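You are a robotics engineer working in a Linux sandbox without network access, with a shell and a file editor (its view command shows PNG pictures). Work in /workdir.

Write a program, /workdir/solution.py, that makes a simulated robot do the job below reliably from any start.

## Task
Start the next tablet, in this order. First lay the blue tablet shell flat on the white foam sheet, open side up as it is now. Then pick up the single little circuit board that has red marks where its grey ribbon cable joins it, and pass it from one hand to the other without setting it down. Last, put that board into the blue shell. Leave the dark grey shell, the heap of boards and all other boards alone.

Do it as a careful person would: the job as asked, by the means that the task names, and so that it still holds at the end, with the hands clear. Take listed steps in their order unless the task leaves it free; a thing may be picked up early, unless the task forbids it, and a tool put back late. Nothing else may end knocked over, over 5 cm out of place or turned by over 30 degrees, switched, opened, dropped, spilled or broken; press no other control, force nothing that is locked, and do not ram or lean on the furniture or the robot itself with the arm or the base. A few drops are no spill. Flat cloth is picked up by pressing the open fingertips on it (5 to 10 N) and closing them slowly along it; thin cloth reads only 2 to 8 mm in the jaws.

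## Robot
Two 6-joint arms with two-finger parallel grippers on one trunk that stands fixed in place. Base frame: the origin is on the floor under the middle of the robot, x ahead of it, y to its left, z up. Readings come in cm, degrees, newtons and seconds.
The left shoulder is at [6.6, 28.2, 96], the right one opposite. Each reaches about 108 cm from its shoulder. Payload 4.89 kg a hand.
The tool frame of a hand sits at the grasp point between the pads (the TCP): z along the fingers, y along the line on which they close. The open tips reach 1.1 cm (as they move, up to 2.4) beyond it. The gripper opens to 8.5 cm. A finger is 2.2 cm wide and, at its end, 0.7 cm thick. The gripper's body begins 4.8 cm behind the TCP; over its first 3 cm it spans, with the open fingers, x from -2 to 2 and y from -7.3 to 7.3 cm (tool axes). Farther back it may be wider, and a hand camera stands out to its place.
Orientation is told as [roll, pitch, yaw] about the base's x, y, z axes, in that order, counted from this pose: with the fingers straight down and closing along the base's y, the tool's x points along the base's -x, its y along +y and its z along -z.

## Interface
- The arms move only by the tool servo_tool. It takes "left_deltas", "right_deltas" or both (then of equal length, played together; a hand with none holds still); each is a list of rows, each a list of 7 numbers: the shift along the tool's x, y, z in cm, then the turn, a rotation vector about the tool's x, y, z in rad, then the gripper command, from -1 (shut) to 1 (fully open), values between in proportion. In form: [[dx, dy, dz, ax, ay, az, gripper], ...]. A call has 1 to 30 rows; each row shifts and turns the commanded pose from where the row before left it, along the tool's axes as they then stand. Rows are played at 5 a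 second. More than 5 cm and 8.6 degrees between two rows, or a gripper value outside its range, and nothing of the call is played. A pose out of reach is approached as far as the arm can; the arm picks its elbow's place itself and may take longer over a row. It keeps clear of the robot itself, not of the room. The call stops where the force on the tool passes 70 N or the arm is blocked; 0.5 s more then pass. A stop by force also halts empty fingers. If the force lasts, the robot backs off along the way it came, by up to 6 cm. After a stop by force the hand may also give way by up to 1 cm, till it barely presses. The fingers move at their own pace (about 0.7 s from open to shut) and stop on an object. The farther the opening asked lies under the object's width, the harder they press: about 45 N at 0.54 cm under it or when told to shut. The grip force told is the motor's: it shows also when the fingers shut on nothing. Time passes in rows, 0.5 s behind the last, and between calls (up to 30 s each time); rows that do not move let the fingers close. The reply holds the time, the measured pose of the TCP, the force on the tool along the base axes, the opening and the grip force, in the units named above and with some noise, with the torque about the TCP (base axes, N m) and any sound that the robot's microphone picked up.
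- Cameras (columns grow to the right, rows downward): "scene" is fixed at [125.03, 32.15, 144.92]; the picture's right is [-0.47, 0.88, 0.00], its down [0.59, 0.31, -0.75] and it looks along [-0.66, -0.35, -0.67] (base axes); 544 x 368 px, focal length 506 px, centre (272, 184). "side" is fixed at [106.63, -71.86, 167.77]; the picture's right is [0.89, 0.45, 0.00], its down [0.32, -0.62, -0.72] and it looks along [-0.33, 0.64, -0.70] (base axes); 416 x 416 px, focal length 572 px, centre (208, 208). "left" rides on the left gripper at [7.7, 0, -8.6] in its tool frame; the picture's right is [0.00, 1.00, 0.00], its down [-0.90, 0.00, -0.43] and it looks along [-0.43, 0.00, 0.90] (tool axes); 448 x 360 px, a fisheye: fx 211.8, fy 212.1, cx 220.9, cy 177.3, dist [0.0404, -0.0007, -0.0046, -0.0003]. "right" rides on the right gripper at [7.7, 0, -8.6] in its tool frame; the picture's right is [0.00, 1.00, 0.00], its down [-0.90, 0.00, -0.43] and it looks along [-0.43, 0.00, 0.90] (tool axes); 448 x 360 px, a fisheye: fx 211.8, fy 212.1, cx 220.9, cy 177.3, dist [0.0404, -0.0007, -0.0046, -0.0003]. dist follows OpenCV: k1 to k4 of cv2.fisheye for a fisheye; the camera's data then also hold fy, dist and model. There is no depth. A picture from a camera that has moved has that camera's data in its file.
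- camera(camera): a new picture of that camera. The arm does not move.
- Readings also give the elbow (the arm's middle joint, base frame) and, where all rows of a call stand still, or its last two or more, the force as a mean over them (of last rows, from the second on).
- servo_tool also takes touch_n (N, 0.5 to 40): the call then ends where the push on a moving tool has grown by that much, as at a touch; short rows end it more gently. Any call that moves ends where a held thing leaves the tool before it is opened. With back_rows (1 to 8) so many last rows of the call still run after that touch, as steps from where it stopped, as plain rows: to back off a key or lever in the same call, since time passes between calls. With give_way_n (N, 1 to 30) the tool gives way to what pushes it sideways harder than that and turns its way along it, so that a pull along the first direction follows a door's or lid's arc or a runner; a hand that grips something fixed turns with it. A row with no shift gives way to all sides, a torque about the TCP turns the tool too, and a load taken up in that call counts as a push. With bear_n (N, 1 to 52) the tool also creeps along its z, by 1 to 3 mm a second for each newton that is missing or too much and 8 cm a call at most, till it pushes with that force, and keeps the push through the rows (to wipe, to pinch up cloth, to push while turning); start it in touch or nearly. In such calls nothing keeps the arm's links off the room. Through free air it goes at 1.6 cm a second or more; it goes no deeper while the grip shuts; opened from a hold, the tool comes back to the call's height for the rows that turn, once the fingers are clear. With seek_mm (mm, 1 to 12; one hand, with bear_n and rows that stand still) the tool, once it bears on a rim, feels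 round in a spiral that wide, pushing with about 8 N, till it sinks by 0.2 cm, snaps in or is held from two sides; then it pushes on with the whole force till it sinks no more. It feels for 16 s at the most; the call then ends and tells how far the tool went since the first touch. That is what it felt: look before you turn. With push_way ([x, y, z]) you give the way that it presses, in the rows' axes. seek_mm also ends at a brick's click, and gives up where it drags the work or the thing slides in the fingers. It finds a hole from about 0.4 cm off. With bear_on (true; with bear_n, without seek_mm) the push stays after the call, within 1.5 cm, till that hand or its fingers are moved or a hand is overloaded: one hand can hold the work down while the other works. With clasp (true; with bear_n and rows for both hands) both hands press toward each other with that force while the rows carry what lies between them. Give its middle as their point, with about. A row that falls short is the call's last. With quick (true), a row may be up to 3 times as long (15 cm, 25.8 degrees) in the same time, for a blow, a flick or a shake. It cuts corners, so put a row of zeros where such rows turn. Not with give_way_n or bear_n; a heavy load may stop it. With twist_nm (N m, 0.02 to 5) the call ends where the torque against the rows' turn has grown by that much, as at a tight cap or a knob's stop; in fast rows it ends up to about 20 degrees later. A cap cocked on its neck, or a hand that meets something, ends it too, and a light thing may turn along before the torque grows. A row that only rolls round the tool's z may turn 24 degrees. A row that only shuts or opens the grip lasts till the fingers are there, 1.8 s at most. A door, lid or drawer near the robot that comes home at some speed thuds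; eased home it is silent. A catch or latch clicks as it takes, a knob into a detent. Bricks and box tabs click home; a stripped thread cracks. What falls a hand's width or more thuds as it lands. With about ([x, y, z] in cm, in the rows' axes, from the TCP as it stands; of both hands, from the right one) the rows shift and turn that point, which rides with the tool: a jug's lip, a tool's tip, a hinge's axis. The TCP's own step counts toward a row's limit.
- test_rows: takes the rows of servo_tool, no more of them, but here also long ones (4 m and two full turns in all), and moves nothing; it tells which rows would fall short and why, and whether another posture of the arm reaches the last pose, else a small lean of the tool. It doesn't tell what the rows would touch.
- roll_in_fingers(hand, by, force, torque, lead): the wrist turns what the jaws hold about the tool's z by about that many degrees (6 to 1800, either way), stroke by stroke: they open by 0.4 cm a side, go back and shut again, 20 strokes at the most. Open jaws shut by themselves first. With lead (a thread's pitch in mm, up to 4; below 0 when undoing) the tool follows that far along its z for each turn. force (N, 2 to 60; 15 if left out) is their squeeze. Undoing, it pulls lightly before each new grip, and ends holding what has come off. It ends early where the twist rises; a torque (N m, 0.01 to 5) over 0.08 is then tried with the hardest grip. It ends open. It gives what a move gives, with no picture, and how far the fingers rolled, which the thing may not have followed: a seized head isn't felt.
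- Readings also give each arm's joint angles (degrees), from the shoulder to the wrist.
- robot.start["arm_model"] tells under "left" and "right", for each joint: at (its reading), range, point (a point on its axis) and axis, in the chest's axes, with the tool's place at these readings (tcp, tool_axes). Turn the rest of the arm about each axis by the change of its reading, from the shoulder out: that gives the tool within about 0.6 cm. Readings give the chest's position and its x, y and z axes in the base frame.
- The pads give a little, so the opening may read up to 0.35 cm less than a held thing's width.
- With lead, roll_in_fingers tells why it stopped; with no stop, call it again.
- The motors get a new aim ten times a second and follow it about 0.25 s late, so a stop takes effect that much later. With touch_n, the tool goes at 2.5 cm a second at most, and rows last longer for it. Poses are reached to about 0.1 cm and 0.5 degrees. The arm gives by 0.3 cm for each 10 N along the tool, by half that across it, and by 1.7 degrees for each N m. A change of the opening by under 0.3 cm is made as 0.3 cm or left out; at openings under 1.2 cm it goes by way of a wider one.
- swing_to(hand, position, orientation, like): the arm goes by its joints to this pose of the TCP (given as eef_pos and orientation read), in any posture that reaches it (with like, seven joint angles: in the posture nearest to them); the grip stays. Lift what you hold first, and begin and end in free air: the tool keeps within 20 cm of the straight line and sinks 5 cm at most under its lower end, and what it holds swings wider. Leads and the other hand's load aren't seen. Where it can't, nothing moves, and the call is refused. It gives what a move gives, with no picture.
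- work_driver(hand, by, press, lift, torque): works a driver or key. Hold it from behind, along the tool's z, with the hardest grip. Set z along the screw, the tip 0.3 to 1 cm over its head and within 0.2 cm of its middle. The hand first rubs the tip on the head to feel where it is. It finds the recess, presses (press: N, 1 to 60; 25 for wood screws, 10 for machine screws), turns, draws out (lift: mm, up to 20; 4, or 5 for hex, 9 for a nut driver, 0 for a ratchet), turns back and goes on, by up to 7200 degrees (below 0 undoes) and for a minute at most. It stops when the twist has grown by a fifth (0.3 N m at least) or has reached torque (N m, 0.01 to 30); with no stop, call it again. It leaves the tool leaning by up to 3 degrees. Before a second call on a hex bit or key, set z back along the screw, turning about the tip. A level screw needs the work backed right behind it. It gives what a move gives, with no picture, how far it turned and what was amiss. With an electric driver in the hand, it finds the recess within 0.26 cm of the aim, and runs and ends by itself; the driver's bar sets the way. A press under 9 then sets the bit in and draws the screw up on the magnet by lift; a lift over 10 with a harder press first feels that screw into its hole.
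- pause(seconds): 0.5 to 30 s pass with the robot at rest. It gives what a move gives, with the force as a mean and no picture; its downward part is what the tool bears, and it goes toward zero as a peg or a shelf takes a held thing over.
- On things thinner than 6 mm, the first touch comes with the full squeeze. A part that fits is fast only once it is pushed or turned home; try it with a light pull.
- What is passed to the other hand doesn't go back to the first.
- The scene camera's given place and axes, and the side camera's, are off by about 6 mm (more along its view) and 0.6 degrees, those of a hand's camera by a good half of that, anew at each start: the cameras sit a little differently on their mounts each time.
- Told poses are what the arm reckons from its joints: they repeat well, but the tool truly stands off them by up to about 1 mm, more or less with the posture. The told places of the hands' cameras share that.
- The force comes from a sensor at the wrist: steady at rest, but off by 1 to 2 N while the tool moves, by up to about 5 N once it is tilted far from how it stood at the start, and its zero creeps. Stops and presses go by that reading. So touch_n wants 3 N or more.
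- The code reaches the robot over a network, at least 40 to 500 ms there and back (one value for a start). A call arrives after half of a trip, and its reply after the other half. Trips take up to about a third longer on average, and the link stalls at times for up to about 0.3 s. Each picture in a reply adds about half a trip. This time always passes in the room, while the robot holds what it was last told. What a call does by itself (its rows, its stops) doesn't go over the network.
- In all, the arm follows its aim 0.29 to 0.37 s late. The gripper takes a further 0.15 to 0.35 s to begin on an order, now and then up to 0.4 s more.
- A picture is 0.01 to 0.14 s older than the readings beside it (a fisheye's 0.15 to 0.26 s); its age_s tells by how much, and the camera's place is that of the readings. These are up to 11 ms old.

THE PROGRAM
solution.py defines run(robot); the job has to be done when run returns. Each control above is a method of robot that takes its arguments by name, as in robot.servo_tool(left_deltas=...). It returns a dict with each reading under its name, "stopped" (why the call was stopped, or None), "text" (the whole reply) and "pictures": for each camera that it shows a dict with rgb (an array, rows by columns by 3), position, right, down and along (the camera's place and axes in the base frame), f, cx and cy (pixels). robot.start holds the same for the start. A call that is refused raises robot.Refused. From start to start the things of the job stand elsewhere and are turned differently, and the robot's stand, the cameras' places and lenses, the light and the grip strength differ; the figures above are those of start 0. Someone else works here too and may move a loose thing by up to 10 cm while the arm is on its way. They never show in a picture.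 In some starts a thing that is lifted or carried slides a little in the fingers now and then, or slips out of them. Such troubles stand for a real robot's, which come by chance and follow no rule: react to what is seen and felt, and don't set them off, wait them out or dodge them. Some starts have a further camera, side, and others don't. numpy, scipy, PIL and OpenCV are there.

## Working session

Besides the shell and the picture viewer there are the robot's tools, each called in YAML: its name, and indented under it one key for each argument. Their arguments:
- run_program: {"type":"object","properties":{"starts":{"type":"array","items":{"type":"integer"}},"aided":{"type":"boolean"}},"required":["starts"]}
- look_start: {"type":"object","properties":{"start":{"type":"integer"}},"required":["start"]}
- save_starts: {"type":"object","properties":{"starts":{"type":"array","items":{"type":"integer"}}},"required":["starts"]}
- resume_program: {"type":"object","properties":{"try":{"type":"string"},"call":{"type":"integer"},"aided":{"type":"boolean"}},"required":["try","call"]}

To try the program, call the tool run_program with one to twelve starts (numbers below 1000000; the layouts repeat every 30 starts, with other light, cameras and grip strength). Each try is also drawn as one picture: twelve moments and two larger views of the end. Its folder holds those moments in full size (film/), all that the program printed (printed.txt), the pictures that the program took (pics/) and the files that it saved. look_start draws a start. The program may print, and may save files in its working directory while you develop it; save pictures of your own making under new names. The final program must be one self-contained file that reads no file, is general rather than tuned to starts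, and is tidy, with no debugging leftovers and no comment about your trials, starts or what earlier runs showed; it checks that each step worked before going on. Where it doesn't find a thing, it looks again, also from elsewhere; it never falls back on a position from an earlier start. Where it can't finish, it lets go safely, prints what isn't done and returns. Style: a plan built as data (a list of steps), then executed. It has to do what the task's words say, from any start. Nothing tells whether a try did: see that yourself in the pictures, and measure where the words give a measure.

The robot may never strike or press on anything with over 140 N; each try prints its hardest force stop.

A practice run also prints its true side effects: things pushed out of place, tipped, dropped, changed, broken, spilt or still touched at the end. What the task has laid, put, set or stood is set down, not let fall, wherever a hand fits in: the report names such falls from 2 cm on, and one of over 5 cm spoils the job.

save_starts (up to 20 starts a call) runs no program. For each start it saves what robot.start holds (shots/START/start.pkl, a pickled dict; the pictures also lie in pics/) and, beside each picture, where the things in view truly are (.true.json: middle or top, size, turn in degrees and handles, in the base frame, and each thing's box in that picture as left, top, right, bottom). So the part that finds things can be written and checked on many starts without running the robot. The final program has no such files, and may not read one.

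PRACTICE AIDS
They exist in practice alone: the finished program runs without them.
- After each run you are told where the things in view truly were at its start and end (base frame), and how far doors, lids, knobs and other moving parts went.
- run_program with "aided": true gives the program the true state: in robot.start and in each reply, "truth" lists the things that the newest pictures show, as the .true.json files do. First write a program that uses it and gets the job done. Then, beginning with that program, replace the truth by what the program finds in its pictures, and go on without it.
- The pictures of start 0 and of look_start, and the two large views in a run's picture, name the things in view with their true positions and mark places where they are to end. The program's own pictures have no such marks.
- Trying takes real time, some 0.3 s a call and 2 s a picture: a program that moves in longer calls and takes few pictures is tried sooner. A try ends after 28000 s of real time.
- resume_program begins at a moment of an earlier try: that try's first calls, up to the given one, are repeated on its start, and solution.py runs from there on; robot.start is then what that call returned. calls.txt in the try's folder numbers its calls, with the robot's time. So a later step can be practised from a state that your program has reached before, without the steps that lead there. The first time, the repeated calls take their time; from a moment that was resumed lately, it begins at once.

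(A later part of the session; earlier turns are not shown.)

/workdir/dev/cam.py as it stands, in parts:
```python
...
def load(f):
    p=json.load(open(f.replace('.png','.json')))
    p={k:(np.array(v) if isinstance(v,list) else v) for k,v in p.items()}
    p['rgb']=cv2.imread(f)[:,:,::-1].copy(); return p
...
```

View /workdir/v/a.png

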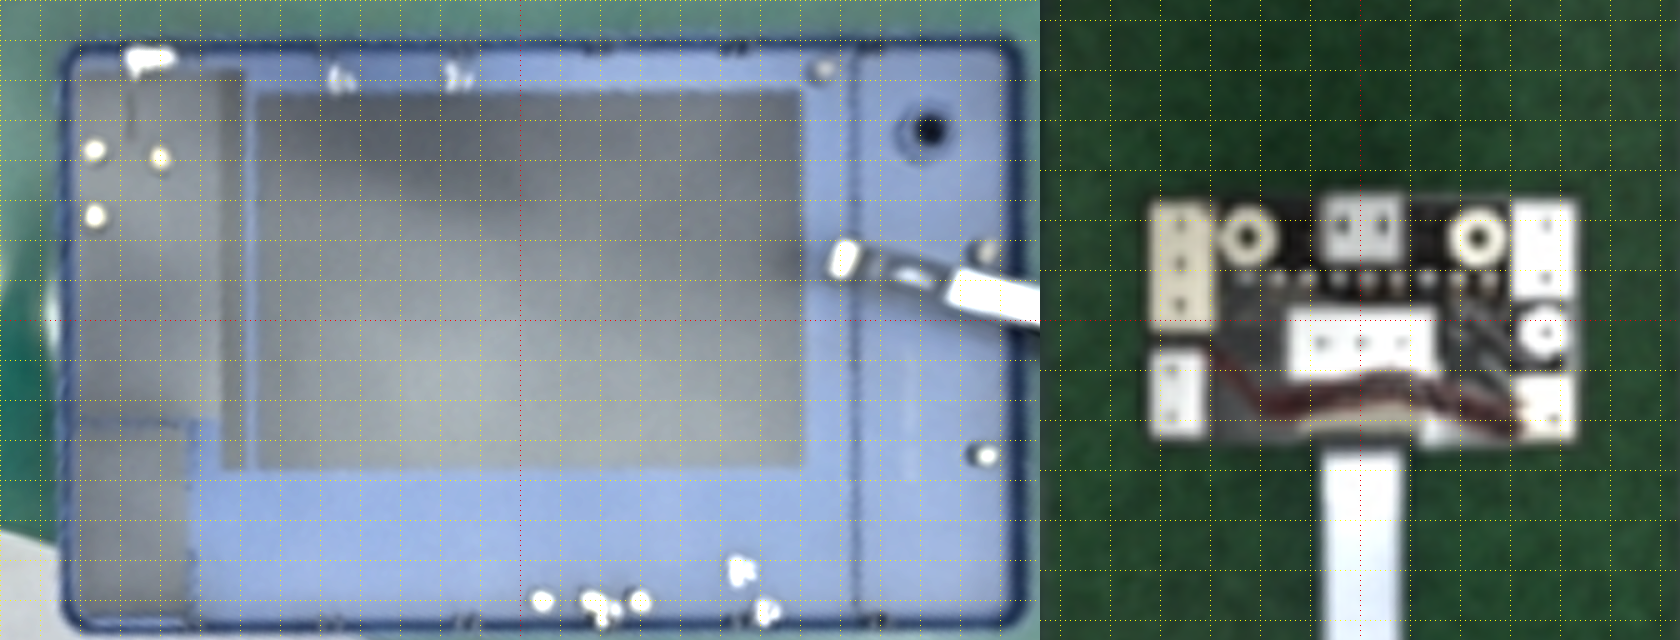

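```bash
cd /workdir; ls; ls dev runs; cat dev/lib0.py; cat dev/cam.py; cat dev/e6.py
```

```text
dev
mont.py
pics
runs
shots
solution.py
start0
v
dev:
cam.py
e1.py
e2.py
e3.py
e4.py
e5.py
e6.py
e7.py
lib0.py

runs:
003_start0
004_start0
005_start2
006_start2
007_start0
008_start0
009_start4
010_start1
import numpy as np, cv2, pickle, json
from scipy.spatial.transform import Rotation as Rot
R0=np.diag([-1.,1.,-1.])
def rot(ax,deg): return Rot.from_euler(ax,deg,degrees=True).as_matrix()
def ori(rpy): return Rot.from_euler('xyz',rpy,degrees=True).as_matrix()@R0
def rpy_of(R): return Rot.from_matrix(R@R0.T).as_euler('xyz',degrees=True)
def log(*a):
    with open('log.txt','a') as f: print(*a,file=f)
class Bot:
    def __init__(s,robot):
        s.r=robot; s.last=robot.start; s.grip={h:min(1,robot.start[h+'_opening']/4.25-1) for h in('left','right')}; s.log=[]
        for h in s.grip:
            if robot.start[h+'_gripper_force']>5: s.grip[h]=-1
    def pose(s,h): return np.array(s.last[h+'_eef_pos']),ori(s.last[h+'_orientation'])
    def rows(s,h,p,R,g,step=3.0,dstep=7,n=None):
        p0,Ra=s.pose(h)
        rv=Rot.from_matrix(Ra.T@R).as_rotvec()
        if n is None: n=max(1,int(np.ceil(max(np.linalg.norm(p-p0)/step,np.degrees(np.linalg.norm(rv))/dstep))))
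        out=[];Rc=Ra
        for i in range(n):
            out.append([*map(float,Rc.T@(p-p0)/n),*map(float,rv/n),float(g)])
            Rc=Rc@Rot.from_rotvec(rv/n).as_matrix()
        return out
    def move(s,h,p=None,R=None,open_=None,step=3.0,dstep=7,hold=0,**kw):
        p0,Ra=s.pose(h)
        p=p0 if p is None else np.array(p,float); R=Ra if R is None else R
        if open_ is not None: s.grip[h]=float(np.clip(open_/4.25-1,-1,1))
        rows=s.rows(h,p,R,s.grip[h],step,dstep)+[[0]*6+[s.grip[h]]]*hold
        for i in range(0,len(rows),30):
            s.last=s.r.servo_tool(**{h+'_deltas':rows[i:i+30]},**kw)
            if s.last['stopped']: break
        l=s.last
        log('mv',h,'t',l['time'],'aim',p.round(2),'at',l[h+'_eef_pos'],l[h+'_orientation'],'F',l[h+'_wrist_force'],'T',l[h+'_torque'],'o',l[h+'_opening'],l[h+'_gripper_force'],'stop',l['stopped'],list(l.get('pictures',{})))
        return l
    def pic(s,c):
        r=s.r.camera(camera=c); s.last={**s.last,**r}; return r['pictures'][c]
    def truth(s,name):
        return [t for t in s.last.get('truth',[]) if t['name']==name]

def frame(closing,lean_to,lean):
    y=np.array([*closing[:2],0.]); d=np.array([*lean_to[:2],0.])
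    z=-np.cos(np.radians(lean))*np.array([0,0,1.])+np.sin(np.radians(lean))*d
    return np.column_stack([np.cross(y,z),y,z])
Z=np.array([0,0,1.])
def board(b,tag=''):
    t=b.truth('returned board'); s=b.truth('sponge')
    log('BOARD',tag,[(x['centre'],x['yaw'],x['tilt'],x['foot_top_z']) for x in t],[x['centre'] for x in s],sorted([x['now'] for x in b.truth('ribbon cable')][:2]),'o',b.last['right_opening'],b.last['left_opening'],'z',b.last['right_eef_pos'][2],'F',b.last['right_wrist_force'],b.last['left_wrist_force'])
    return t[0] if t else None
def reach(o): return 2.4-(5.715-np.sqrt(5.715**2-(o/2-0.6)**2))
def hd(deg): return np.array([np.cos(np.radians(deg)),np.sin(np.radians(deg)),0])
def turn(axis,deg): return Rot.from_rotvec(np.asarray(axis,float)*np.radians(deg)).as_matrix()
def bframe(yaw,pitch=0,roll=0):
    # columns: ribbon dir r, m (toward B's end), up
    return rot('z',yaw)@rot('y',-pitch)@rot('x',roll)
def grip(end,lean,along,depth):
    # tool pose in board frame; end=-1: A's end; lean toward own end; lowest corner/centre
    e=np.array([0,end,0.]); z=-np.cos(np.radians(lean))*Z-np.sin(np.radians(lean))*e
    out=np.cos(np.radians(lean))*e-np.sin(np.radians(lean))*Z
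    x=out if lean<30 else -out
    corner=e*along-Z*(depth+0.1)
    return corner-1.1*out-reach(2.6)*z,np.column_stack([x,np.cross(z,x),z])
def bmove(b,h,g,c,B,back=0,**kw):
    R=B@g[1]; return b.move(h,np.array(c)+B@g[0]-back*R[:,2],R,**kw)
import numpy as np, cv2, json
def load(f):
    p=json.load(open(f.replace('.png','.json')))
    p={k:(np.array(v) if isinstance(v,list) else v) for k,v in p.items()}
    p['rgb']=cv2.imread(f)[:,:,::-1].copy(); return p
def project(p,X):
    d=np.asarray(X,float)-p['position']
    x,y,z=d@p['right'],d@p['down'],d@p['along']
    if p.get('model')=='fisheye':
        r=np.hypot(x,y)+1e-9; t=np.arctan2(r,z); k=p['dist']
        s=t*(1+k[0]*t**2+k[1]*t**4+k[2]*t**6+k[3]*t**8)/r
    else: s=1/z
    return np.stack([p['cx']+p['f']*x*s,p['cy']+p.get('fy',p['f'])*y*s],-1)
def top(p,c,half,z,res):
    # image: up = +x, left = +y
    xs=c[0]+half[0]-np.arange(int(2*half[0]/res))*res; ys=c[1]+half[1]-np.arange(int(2*half[1]/res))*res
    X=np.stack([*np.meshgrid(xs,ys,indexing='ij'),np.full((len(xs),len(ys)),z)],-1)
    uv=project(p,X).astype(np.float32)
    return cv2.remap(p['rgb'],uv[...,0],uv[...,1],cv2.INTER_CUBIC)
def run(robot):
    b=Bot(robot)
    t=board(b); c=np.array([*t['centre'][:2],79.3]); B=bframe(t['yaw'])
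    f=np.array(b.truth('foam sheet')[0]['centre'])
    gA=grip(-1,0,3.05,0.45); gB=grip(1,68,0.95,0.7)
    b.move('right',[66,c[1],95],rot('z',90)@R0)
    bmove(b,'right',gA,c,B,back=3,open_=3.6)
    bmove(b,'right',gA,c,B,step=0.4,hold=1)
    b.move('right',open_=0,hold=3); board(b,'shut')
    bmove(b,'right',gA,c+[0,0,1.5],B,step=0.5)
    bmove(b,'right',gA,c+[0,0,2],bframe(90,22)); board(b,'up'); b.pic('right')
    H=np.array([f[0]-5.5,f[1]-2.5,80.5]); BH=bframe(25,22,25)
    bmove(b,'right',gA,H+[0,0,1],bframe(25,22),step=2)
    bmove(b,'right',gA,H,BH); board(b,'there'); b.pic('right')
    b.move('left',[70,22,98],rot('z',80)@R0)
    bmove(b,'left',gB,H+[0,0,5],BH,back=12,open_=4.2); log(b.last['left_joint angles'],b.last['right_joint angles'])
    b.pic('left')
    bmove(b,'left',gB,H,BH,back=3,touch_n=8)
    b.pic('left')
    bmove(b,'left',gB,H,BH,step=0.5,touch_n=5); board(b,'B in'); log(b.last['left_joint angles'],b.last['right_joint angles'])
    b.pic('left');b.pic('right');b.pic('scene');b.pic('side')
    b.move('left',open_=0,hold=3); board(b,'B shut')
    b.move('right',open_=4.0,hold=3); board(b,'A open')
    bmove(b,'right',gA,H-2*BH[:,1],BH,back=2,step=1); board(b,'A off')
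    b.move('right',[72,-22,100],rot('z',90)@R0);b.pic('left')
    BP=bframe(25,0,20)
    bmove(b,'left',gB,H-[0,0,2.3],bframe(25,18,20)); board(b,'low')
    bmove(b,'left',gB,H-[0,0,2.8],BP); board(b,'level')
    bmove(b,'left',gB,H-[0,0,5],BP,step=0.15,touch_n=3); board(b,'touch');b.pic('scene')
    b.move('left',open_=3.8,hold=3); board(b,'open')
    p,_=b.pose('left')
    b.move('left',p+[0,0,4],step=1); board(b,'off');b.pic('left')
    b.move('left',[70,22,98],rot('z',80)@R0)
    for press in (0,0.3):
      for short in (0,1):
        t=board(b,'== repick %s %s'%(press,short)); c=np.array(t['centre']); c[2]=76.2; B=bframe(t['yaw'])
        g=grip(-1,0,3.05,0)
        if short: g=(np.array([0,0,2.1]),rot('z',-90)@g[1])
        o=5.4 if short else 3.6
        bmove(b,'right',g,c,B,back=5,open_=o)
        bmove(b,'right',g,c,B,back=1)
        bmove(b,'right',g,c,B,back=-1,step=0.15,touch_n=4); p=b.pose('right')[0]; board(b,'down')
        b.move('right',p-[0,0,press],hold=1)
        b.move('right',open_=0,hold=3); board(b,'shut')
        b.move('right',p+[0,0,1.5],step=0.5,hold=2); board(b,'up')
        b.move('right',p+[0,0,0.2],step=0.5); b.move('right',open_=o,hold=3); b.move('right',p+[0,0,5])
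```

View /workdir/start0/pics/000_scene.png

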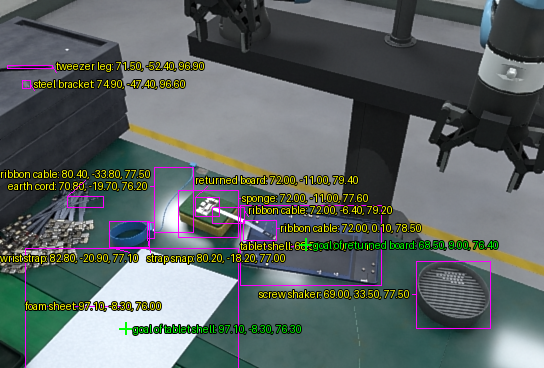

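```bash
cd /workdir; cat mont.py; python3 -c "
import json,glob,pickle,numpy as np
for s in range(30):
    T={}
    for f in sorted(glob.glob(f'shots/{s}/pics/*.true.json')):
        d=json.load(open(f))
        d=d if isinstance(d,list) else d.get('things',d)
        for t in d: T.setdefault(t['name'],t)
    st=pickle.load(open(f'shots/{s}/start.pkl','rb'))
    f=T['foam sheet'];sh=T.get('tablet shell');b=T.get('returned board')
    print(s,'foam',f['centre'][:2],f.get('yaw'),'shell',sh and sh['centre'][:2],sh and sh['yaw'],'board',b and b['centre'],b and b['yaw'],list(st['pictures']),'L',st['left_eef_pos'],'R',st['right_eef_pos'])
print(json.dumps(T['foam sheet']));print(json.dumps(T['tablet shell']));print(json.dumps(T['returned board']));print(list(T))
print({k:v for k,v in st.items() if k not in('pictures','arm_model','text')})
print({k:v for k,v in st['pictures']['left'].items() if k!='rgb'})
print(st['arm_model'])
"
```

```text
import sys,cv2,numpy as np
def mont(files,out,cols,scale=1):
    ims=[cv2.imread(f) for f in files]
    h=max(i.shape[0] for i in ims); w=max(i.shape[1] for i in ims)
    rows=(len(ims)+cols-1)//cols
    M=np.zeros((rows*h,cols*w,3),np.uint8)
    for k,i in enumerate(ims):
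        M[k//cols*h:k//cols*h+i.shape[0],k%cols*w:k%cols*w+i.shape[1]]=i
    if scale!=1: M=cv2.resize(M,None,fx=scale,fy=scale,interpolation=cv2.INTER_CUBIC if scale>1 else cv2.INTER_AREA)
    cv2.imwrite(out,M)
if __name__=='__main__':
    mont(sys.argv[4:],sys.argv[1],int(sys.argv[2]),float(sys.argv[3]))
0 foam [97.1, -8.3] None shell [68.5, 9.0] -163.0 board [72.0, -11.0, 79.4] 90.0 ['scene', 'right', 'left', 'side'] L [64.25, 31.23, 98.41] R [53.28, -17.36, 102.78]
1 foam [102.1, -13.3] None shell [91.8, 15.0] 5.0 board [77.0, -16.0, 79.4] 90.0 ['scene', 'right', 'left', 'side'] L [54.86, 27.24, 98.12] R [56.38, -18.51, 104.54]
2 foam [97.1, -13.3] None shell [77.3, 11.8] 92.0 board [72.0, -16.0, 79.4] 90.0 ['scene', 'right', 'left', 'side'] L [57.61, 33.87, 106.88] R [63.64, -17.84, 107.01]
3 foam [97.1, -3.3] None shell [73.2, 15.4] -4.0 board [72.0, -6.0, 79.4] 90.0 ['scene', 'right', 'left', 'side'] L [55.09, 26.27, 103.1] R [54.89, -11.38, 106.1]
4 foam [92.1, -13.3] None shell [63.4, 4.8] 165.0 board [67.0, -16.0, 79.4] 90.0 ['scene', 'right', 'left', 'side'] L [61.7, 25.64, 104.68] R [60.93, -26.67, 105.01]
5 foam [97.1, -3.3] None shell [69.4, 19.2] 82.0 board [72.0, -6.0, 79.4] 90.0 ['scene', 'right', 'left', 'side'] L [48.5, 35.16, 101.43] R [63.6, -14.16, 106.54]
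6 foam [102.1, -8.3] None shell [86.9, 14.4] -92.0 board [77.0, -11.0, 79.4] 90.0 ['scene', 'right', 'left', 'side'] L [58.84, 34.32, 104.95] R [69.98, -26.77, 101.0]
7 foam [102.1, -13.3] None shell [88.8, 9.4] 104.0 board [77.0, -16.0, 79.4] 90.0 ['scene', 'right', 'left', 'side'] L [51.31, 22.69, 103.96] R [66.16, -22.78, 106.5]
8 foam [97.1, -8.3] None shell [85.9, 13.3] 66.0 board [72.0, -11.0, 79.4] 90.0 ['scene', 'right', 'left', 'side'] L [68.56, 41.35, 107.46] R [62.66, -23.24, 102.26]
9 foam [92.1, -3.3] None shell [62.9, 16.6] -17.0 board [67.0, -6.0, 79.4] 90.0 ['scene', 'right', 'left', 'side'] L [62.0, 43.53, 107.13] R [53.33, -17.23, 108.52]
10 foam [97.1, -8.3] None shell [79.2, 16.1] -82.0 board [72.0, -11.0, 79.4] 90.0 ['scene', 'right', 'left', 'side'] L [53.11, 31.68, 106.88] R [68.31, -21.67, 98.64]
11 foam [97.1, -13.3] None shell [71.3, 3.3] 176.0 board [72.0, -16.0, 79.4] 90.0 ['scene', 'right', 'left', 'side'] L [59.85, 29.2, 106.4] R [58.01, -29.02, 106.76]
12 foam [92.1, -13.3] None shell [64.7, 5.1] 157.0 board [67.0, -16.0, 79.4] 90.0 ['scene', 'right', 'left', 'side'] L [59.88, 22.29, 102.44] R [51.9, -21.21, 100.02]
13 foam [102.1, -8.3] None shell [77.4, 9.4] -87.0 board [77.0, -11.0, 79.4] 90.0 ['scene', 'right', 'left', 'side'] L [67.98, 38.88, 105.71] R [63.13, -23.17, 102.21]
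14 foam [92.1, -8.3] None shell [64.3, 9.4] -15.0 board [67.0, -11.0, 79.4] 90.0 ['scene', 'right', 'left', 'side'] L [58.56, 24.57, 105.57] R [60.21, -16.9, 104.37]
15 foam [102.1, -8.3] None shell [80.6, 15.6] 91.0 board [77.0, -11.0, 79.4] 90.0 ['scene', 'right', 'left', 'side'] L [61.96, 30.35, 98.04] R [53.31, -17.13, 102.61]
16 foam [92.1, -3.3] None shell [63.4, 17.5] 88.0 board [67.0, -6.0, 79.4] 90.0 ['scene', 'right', 'left', 'side'] L [52.5, 34.73, 104.03] R [53.96, -15.24, 101.63]
17 foam [97.1, -8.3] None shell [81.0, 15.6] -82.0 board [72.0, -11.0, 79.4] 90.0 ['scene', 'right', 'left', 'side'] L [69.0, 31.2, 104.44] R [54.43, -13.43, 103.98]
18 foam [97.1, -13.3] None shell [71.1, 4.8] 95.0 board [72.0, -16.0, 79.4] 90.0 ['scene', 'right', 'left', 'side'] L [53.82, 15.72, 106.92] R [57.21, -24.49, 103.17]
19 foam [92.1, -8.3] None shell [83.2, 13.4] 104.0 board [67.0, -11.0, 79.4] 90.0 ['scene', 'right', 'left', 'side'] L [52.55, 28.64, 105.0] R [53.26, -17.41, 104.81]
20 foam [97.1, -3.3] None shell [73.7, 16.9] 76.0 board [72.0, -6.0, 79.4] 90.0 ['scene', 'right', 'left', 'side'] L [53.77, 33.58, 98.48] R [55.02, -10.73, 102.39]
21 foam [97.1, -8.3] None shell [69.0, 6.5] 82.0 board [72.0, -11.0, 79.4] 90.0 ['scene', 'right', 'left', 'side'] L [67.77, 35.95, 104.82] R [69.71, -32.85, 105.15]
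22 foam [92.1, -13.3] None shell [65.6, 3.9] 11.0 board [67.0, -16.0, 79.4] 90.0 ['scene', 'right', 'left', 'side'] L [61.74, 26.26, 102.49] R [55.34, -26.58, 106.47]
23 foam [92.1, -8.3] None shell [65.5, 9.3] 167.0 board [67.0, -11.0, 79.4] 90.0 ['scene', 'right', 'left', 'side'] L [52.59, 19.41, 101.52] R [54.22, -14.23, 102.7]
24 foam [97.1, -8.3] None shell [67.5, 10.1] 178.0 board [72.0, -11.0, 79.4] 90.0 ['scene', 'right', 'left', 'side'] L [52.58, 19.56, 101.33] R [52.9, -18.44, 104.42]
25 foam [92.1, -13.3] None shell [80.6, 8.4] 116.0 board [67.0, -16.0, 79.4] 90.0 ['scene', 'right', 'left', 'side'] L [72.27, 31.52, 100.25] R [55.34, -24.74, 108.53]
26 foam [102.1, -8.3] None shell [74.0, 11.4] 12.0 board [77.0, -11.0, 79.4] 90.0 ['scene', 'right', 'left', 'side'] L [65.31, 39.64, 104.83] R [53.9, -15.47, 99.66]
27 foam [97.1, -8.3] None shell [71.5, 10.1] 173.0 board [72.0, -11.0, 79.4] 90.0 ['scene', 'right', 'left', 'side'] L [70.94, 35.93, 102.29] R [72.45, -28.14, 99.13]
28 foam [97.1, -13.3] None shell [79.1, 12.2] 93.0 board [72.0, -16.0, 79.4] 90.0 ['scene', 'right', 'left', 'side'] L [52.42, 29.66, 100.11] R [51.02, -23.2, 108.7]
29 foam [97.1, -8.3] None shell [69.9, 8.3] 168.0 board [72.0, -11.0, 79.4] 90.0 ['scene', 'right', 'left', 'side'] L [65.17, 24.39, 104.32] R [68.36, -23.0, 100.22]
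{"name": "foam sheet", "centre": [97.1, -8.3, 76.0], "corners": [[112.4, -18.0, 75.8], [110.3, 0.8, 75.8], [81.8, 1.4, 76.1], [83.9, -17.3, 76.1]], "top_z": 76.1, "own_corners": [[81.8, 1.4, 76.1], [83.9, -17.3, 76.1], [112.4, -18.0, 75.8], [110.3, 0.8, 75.8]], "lies_open": 1.0, "box": [58, 201, 143, 283]}
{"name": "tablet shell", "centre": [69.9, 8.3, 76.4], "size": [14.6, 23.6, 0.8], "yaw": 168.0, "tilt": 0, "foot_top_z": [76.0, 76.7], "box": [80, 97, 205, 197]}
{"name": "returned board", "centre": [72.0, -11.0, 79.4], "size": [2.6, 4.4, 0.3], "yaw": 90.0, "tilt": 0, "foot_top_z": [79.2, 79.5], "box": [47, 159, 61, 178]}
['tablet shell', 'foam sheet', 'returned board', 'earth cord', 'steel bracket', 'sponge', 'strap snap', 'ribbon cable', 'wrist strap', 'screw shaker', 'tweezer leg']
{'stopped': None, 'time': 0.0, 'left_eef_pos': [65.17, 24.39, 104.32], 'left_orientation': [0.0, 0.0, 0.0], 'left_wrist_force': [0.0, 0.0, 0.0], 'left_torque': [0.0, 0.0, 0.0], 'left_opening': 8.51, 'left_gripper_force': 0.0, 'left_joint angles': [4.0, 16.3, 0.0, 85.8, 102.1, 90.0, 4.0], 'left_elbow': [17.92, 40.49, 136.8], 'right_eef_pos': [68.36, -23.0, 100.22], 'right_orientation': [0.0, -0.1, 0.0], 'right_wrist_force': [0.0, 0.0, 0.0], 'right_torque': [0.0, 0.0, 0.0], 'right_opening': 8.51, 'right_gripper_force': 0.0, 'right_joint angles': [5.1, 22.3, 0.0, 83.9, 106.3, 90.0, 5.1], 'right_elbow': [22.0, -39.89, 135.3], 'chest position': [-0.0, -0.01, 96.01], 'chest axes': [[1.0, -0.0002, 0.0], [0.0002, 1.0, 0.0], [0.0, 0.0, 1.0]]}
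{'position': array([ 57.63,  24.41, 113.01]), 'right': array([ 0.0018,  1.    , -0.0013]), 'down': array([ 0.9025, -0.001 ,  0.4307]), 'along': array([ 0.4307, -0.002 , -0.9025]), 'f': 211.8, 'cx': 220.9, 'cy': 177.3, 'fy': 212.1, 'dist': array([ 0.0404, -0.0007, -0.0046, -0.0003]), 'model': 'fisheye', 'age_s': 0.236}
{'left': {'at': [4.01, 16.34, 0.0, 85.82, 102.13, 89.97, 3.98], 'range': [[-170.0, 170.0], [-95.0, 112.0], [0.0, 0.0], [2.0, 164.0], [-66.0, 273.0], [-170.0, 170.0], [-175.0, 175.0]], 'point': [[6.0, 42.0, 0.0], [5.04, 28.23, 0.0], [5.04, 28.23, 0.0], [17.88, 40.47, 40.78], [56.1, 37.79, 32.53], [55.22, 25.12, 32.53], [65.19, 24.42, 22.52]], 'axis': [[0.0, 0.0, -1.0], [0.0699, 0.9976, 0.0], [0.0, 0.0, 0.0], [0.0699, 0.9976, 0.0], [-0.0699, -0.9976, 0.0], [0.9976, -0.0699, -0.0005], [0.0005, 0.0005, 1.0]], 'slides': [False, False, False, False, False, False, False], 'tcp': [65.18, 24.41, 8.32], 'tool_axes': [[-1.0, 0.0005, 0.0005], [0.0005, 1.0, -0.0005], [-0.0005, -0.0005, -1.0]]}, 'right': {'at': [5.12, 22.28, 0.0, 83.91, 106.3, 90.04, 5.06], 'range': [[-170.0, 170.0], [-95.0, 112.0], [0.0, 0.0], [2.0, 164.0], [-66.0, 273.0], [-170.0, 170.0], [-175.0, 175.0]], 'point': [[6.0, -42.0, 0.0], [4.77, -28.26, 0.0], [4.77, -28.26, 0.0], [21.99, -39.86, 39.33], [59.48, -36.5, 28.39], [58.35, -23.85, 28.39], [68.33, -22.97, 18.41]], 'axis': [[0.0, 0.0, 1.0], [-0.0893, 0.996, 0.0], [0.0, 0.0, 0.0], [-0.0893, 0.996, 0.0], [0.0893, -0.996, 0.0], [-0.996, -0.0893, -0.0017], [0.0018, -0.0006, -1.0]], 'slides': [False, False, False, False, False, False, False], 'tcp': [68.35, -22.97, 4.2], 'tool_axes': [[-1.0, -0.001, -0.0018], [-0.001, 1.0, -0.0006], [0.0018, -0.0006, -1.0]]}}
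```

```bash
cd /workdir; python3 mont.py v/a.png 5 0.7 $(for i in $(seq 0 29); do echo shots/$i/pics/000_scene.png; done)
```

```text
(no output)
```

View /workdir/v/a.png

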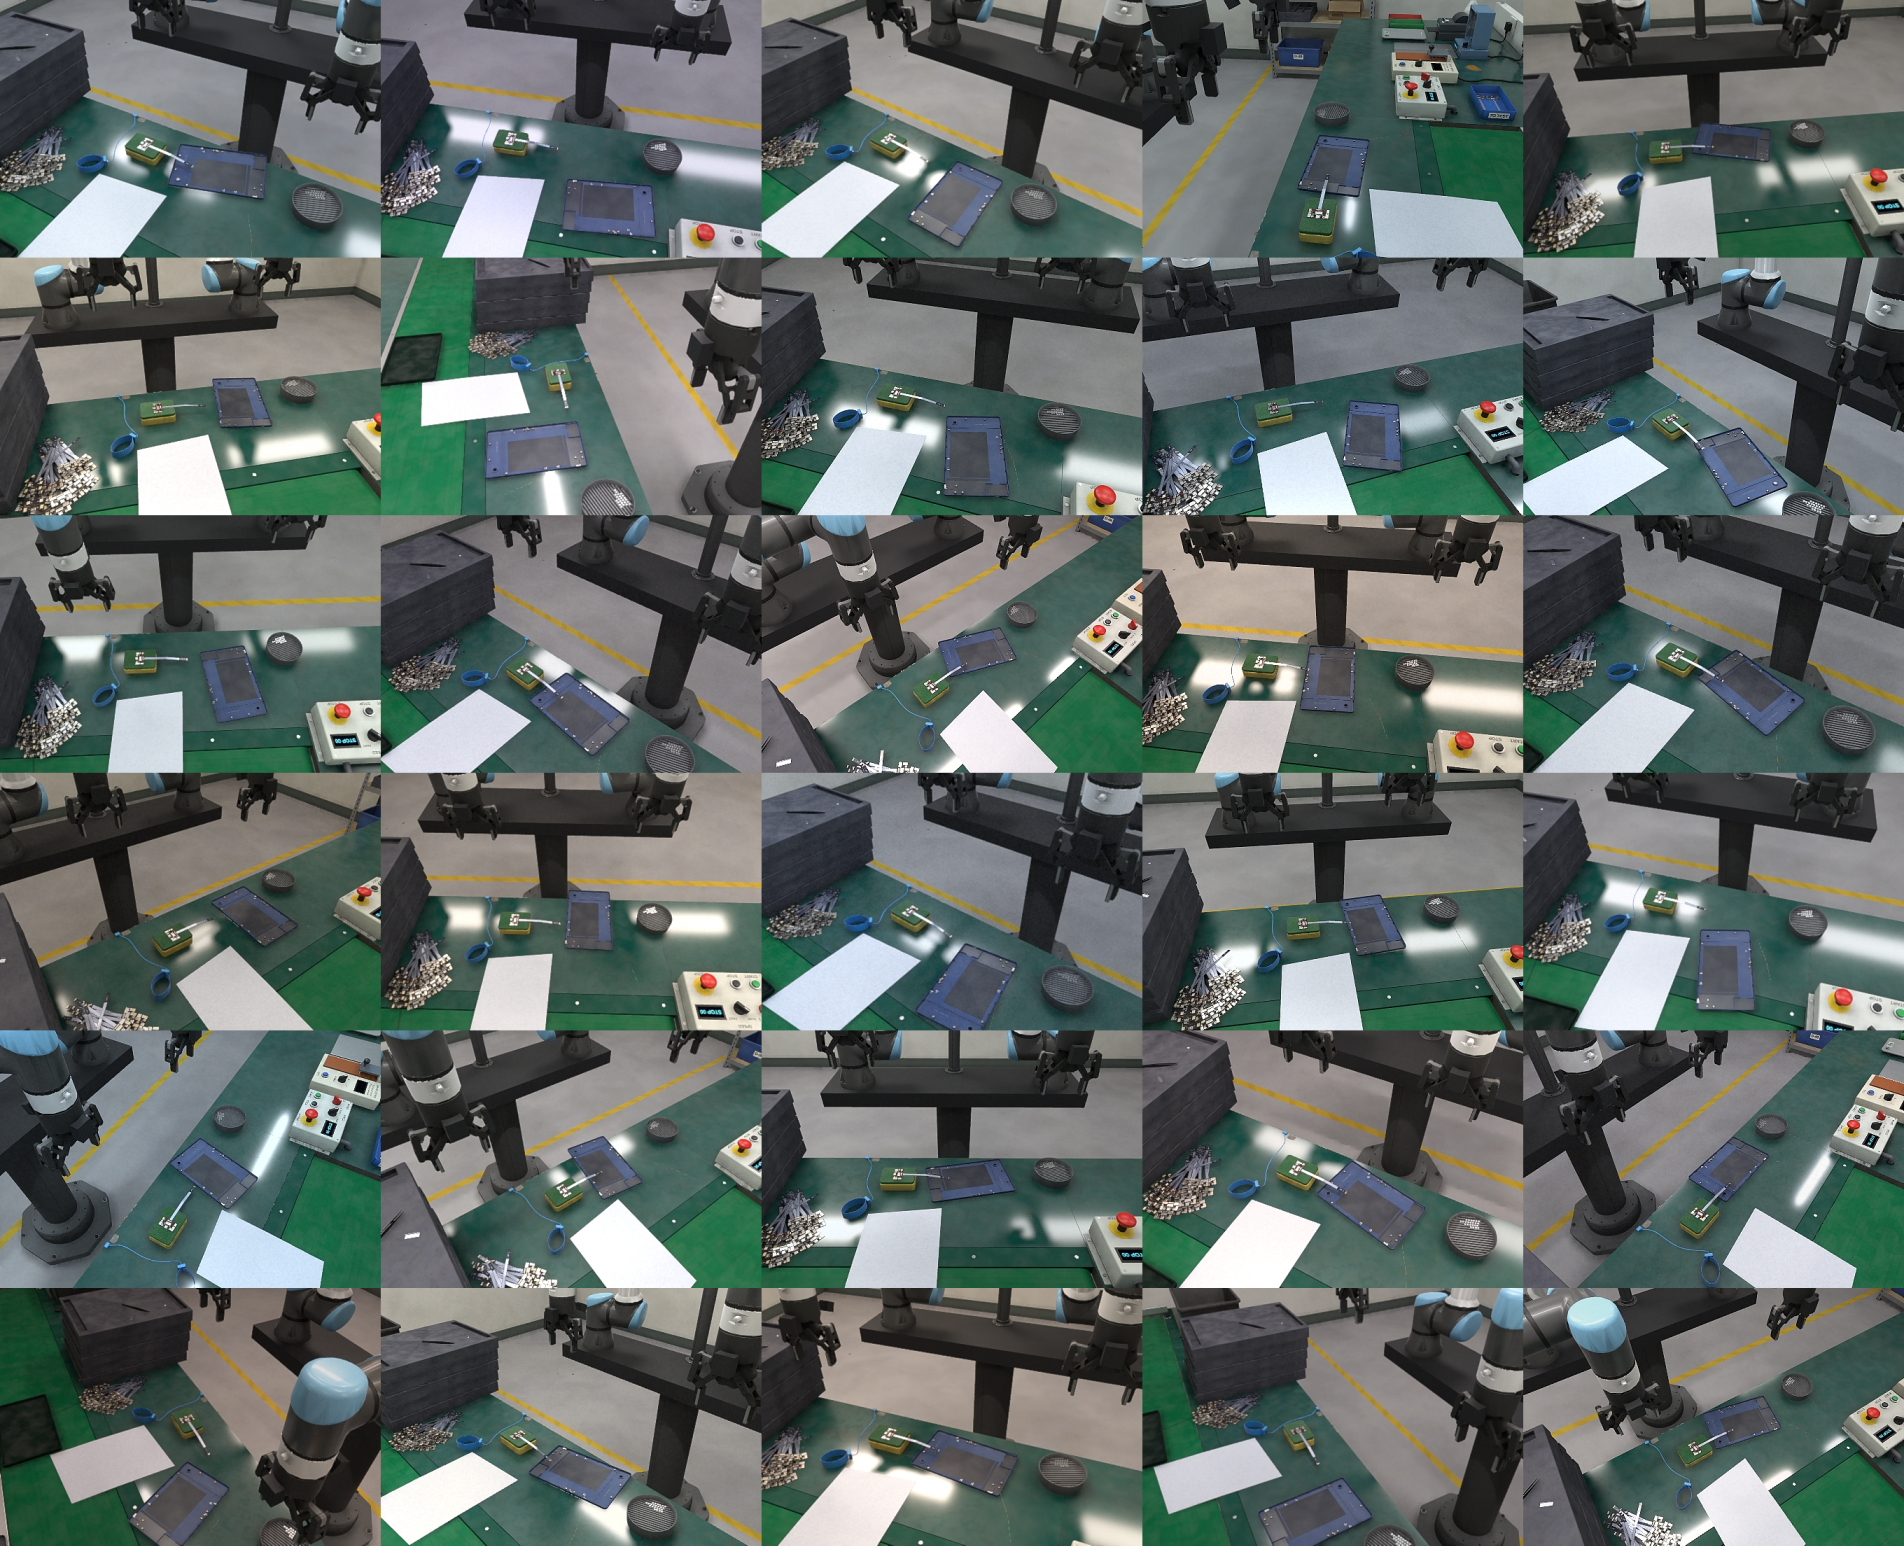

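```bash
cd /workdir; ls runs/004_start0/pics runs/009_start4/pics runs/008_start0/pics runs/005_start2/pics runs/006_start2/pics| grep -v json | tr '\n' ' '; python3 mont.py v/a.png 4 1 shots/{0,1,4,8,12,25}/pics/000_{left,right}.png runs/004_start0/pics/{002_left,005_right,010_right,017_left}.png
```

```text
runs/004_start0/pics: 000_left.png 000_right.png 000_scene.png 000_side.png 002_left.png 003_scene.png 005_right.png 007_right.png 010_right.png 012_right.png 015_right.png 017_left.png  runs/005_start2/pics: 000_left.png 000_right.png 000_scene.png 000_side.png 012_scene.png 029_scene.png 046_scene.png 063_scene.png  runs/006_start2/pics: 000_left.png 000_right.png 000_scene.png 000_side.png  runs/008_start0/pics: 000_left.png 000_right.png 000_scene.png 000_side.png 009_right.png 020_right.png 031_right.png 042_right.png 053_right.png 067_right.png 080_right.png 091_right.png 102_right.png  runs/009_start4/pics: 000_left.png 000_right.png 000_scene.png 000_side.png 009_right.png 013_right.png 017_left.png 020_left.png 022_left.png 023_right.png 024_scene.png 025_side.png 031_left.png 036_scene.png 039_left.png 
```

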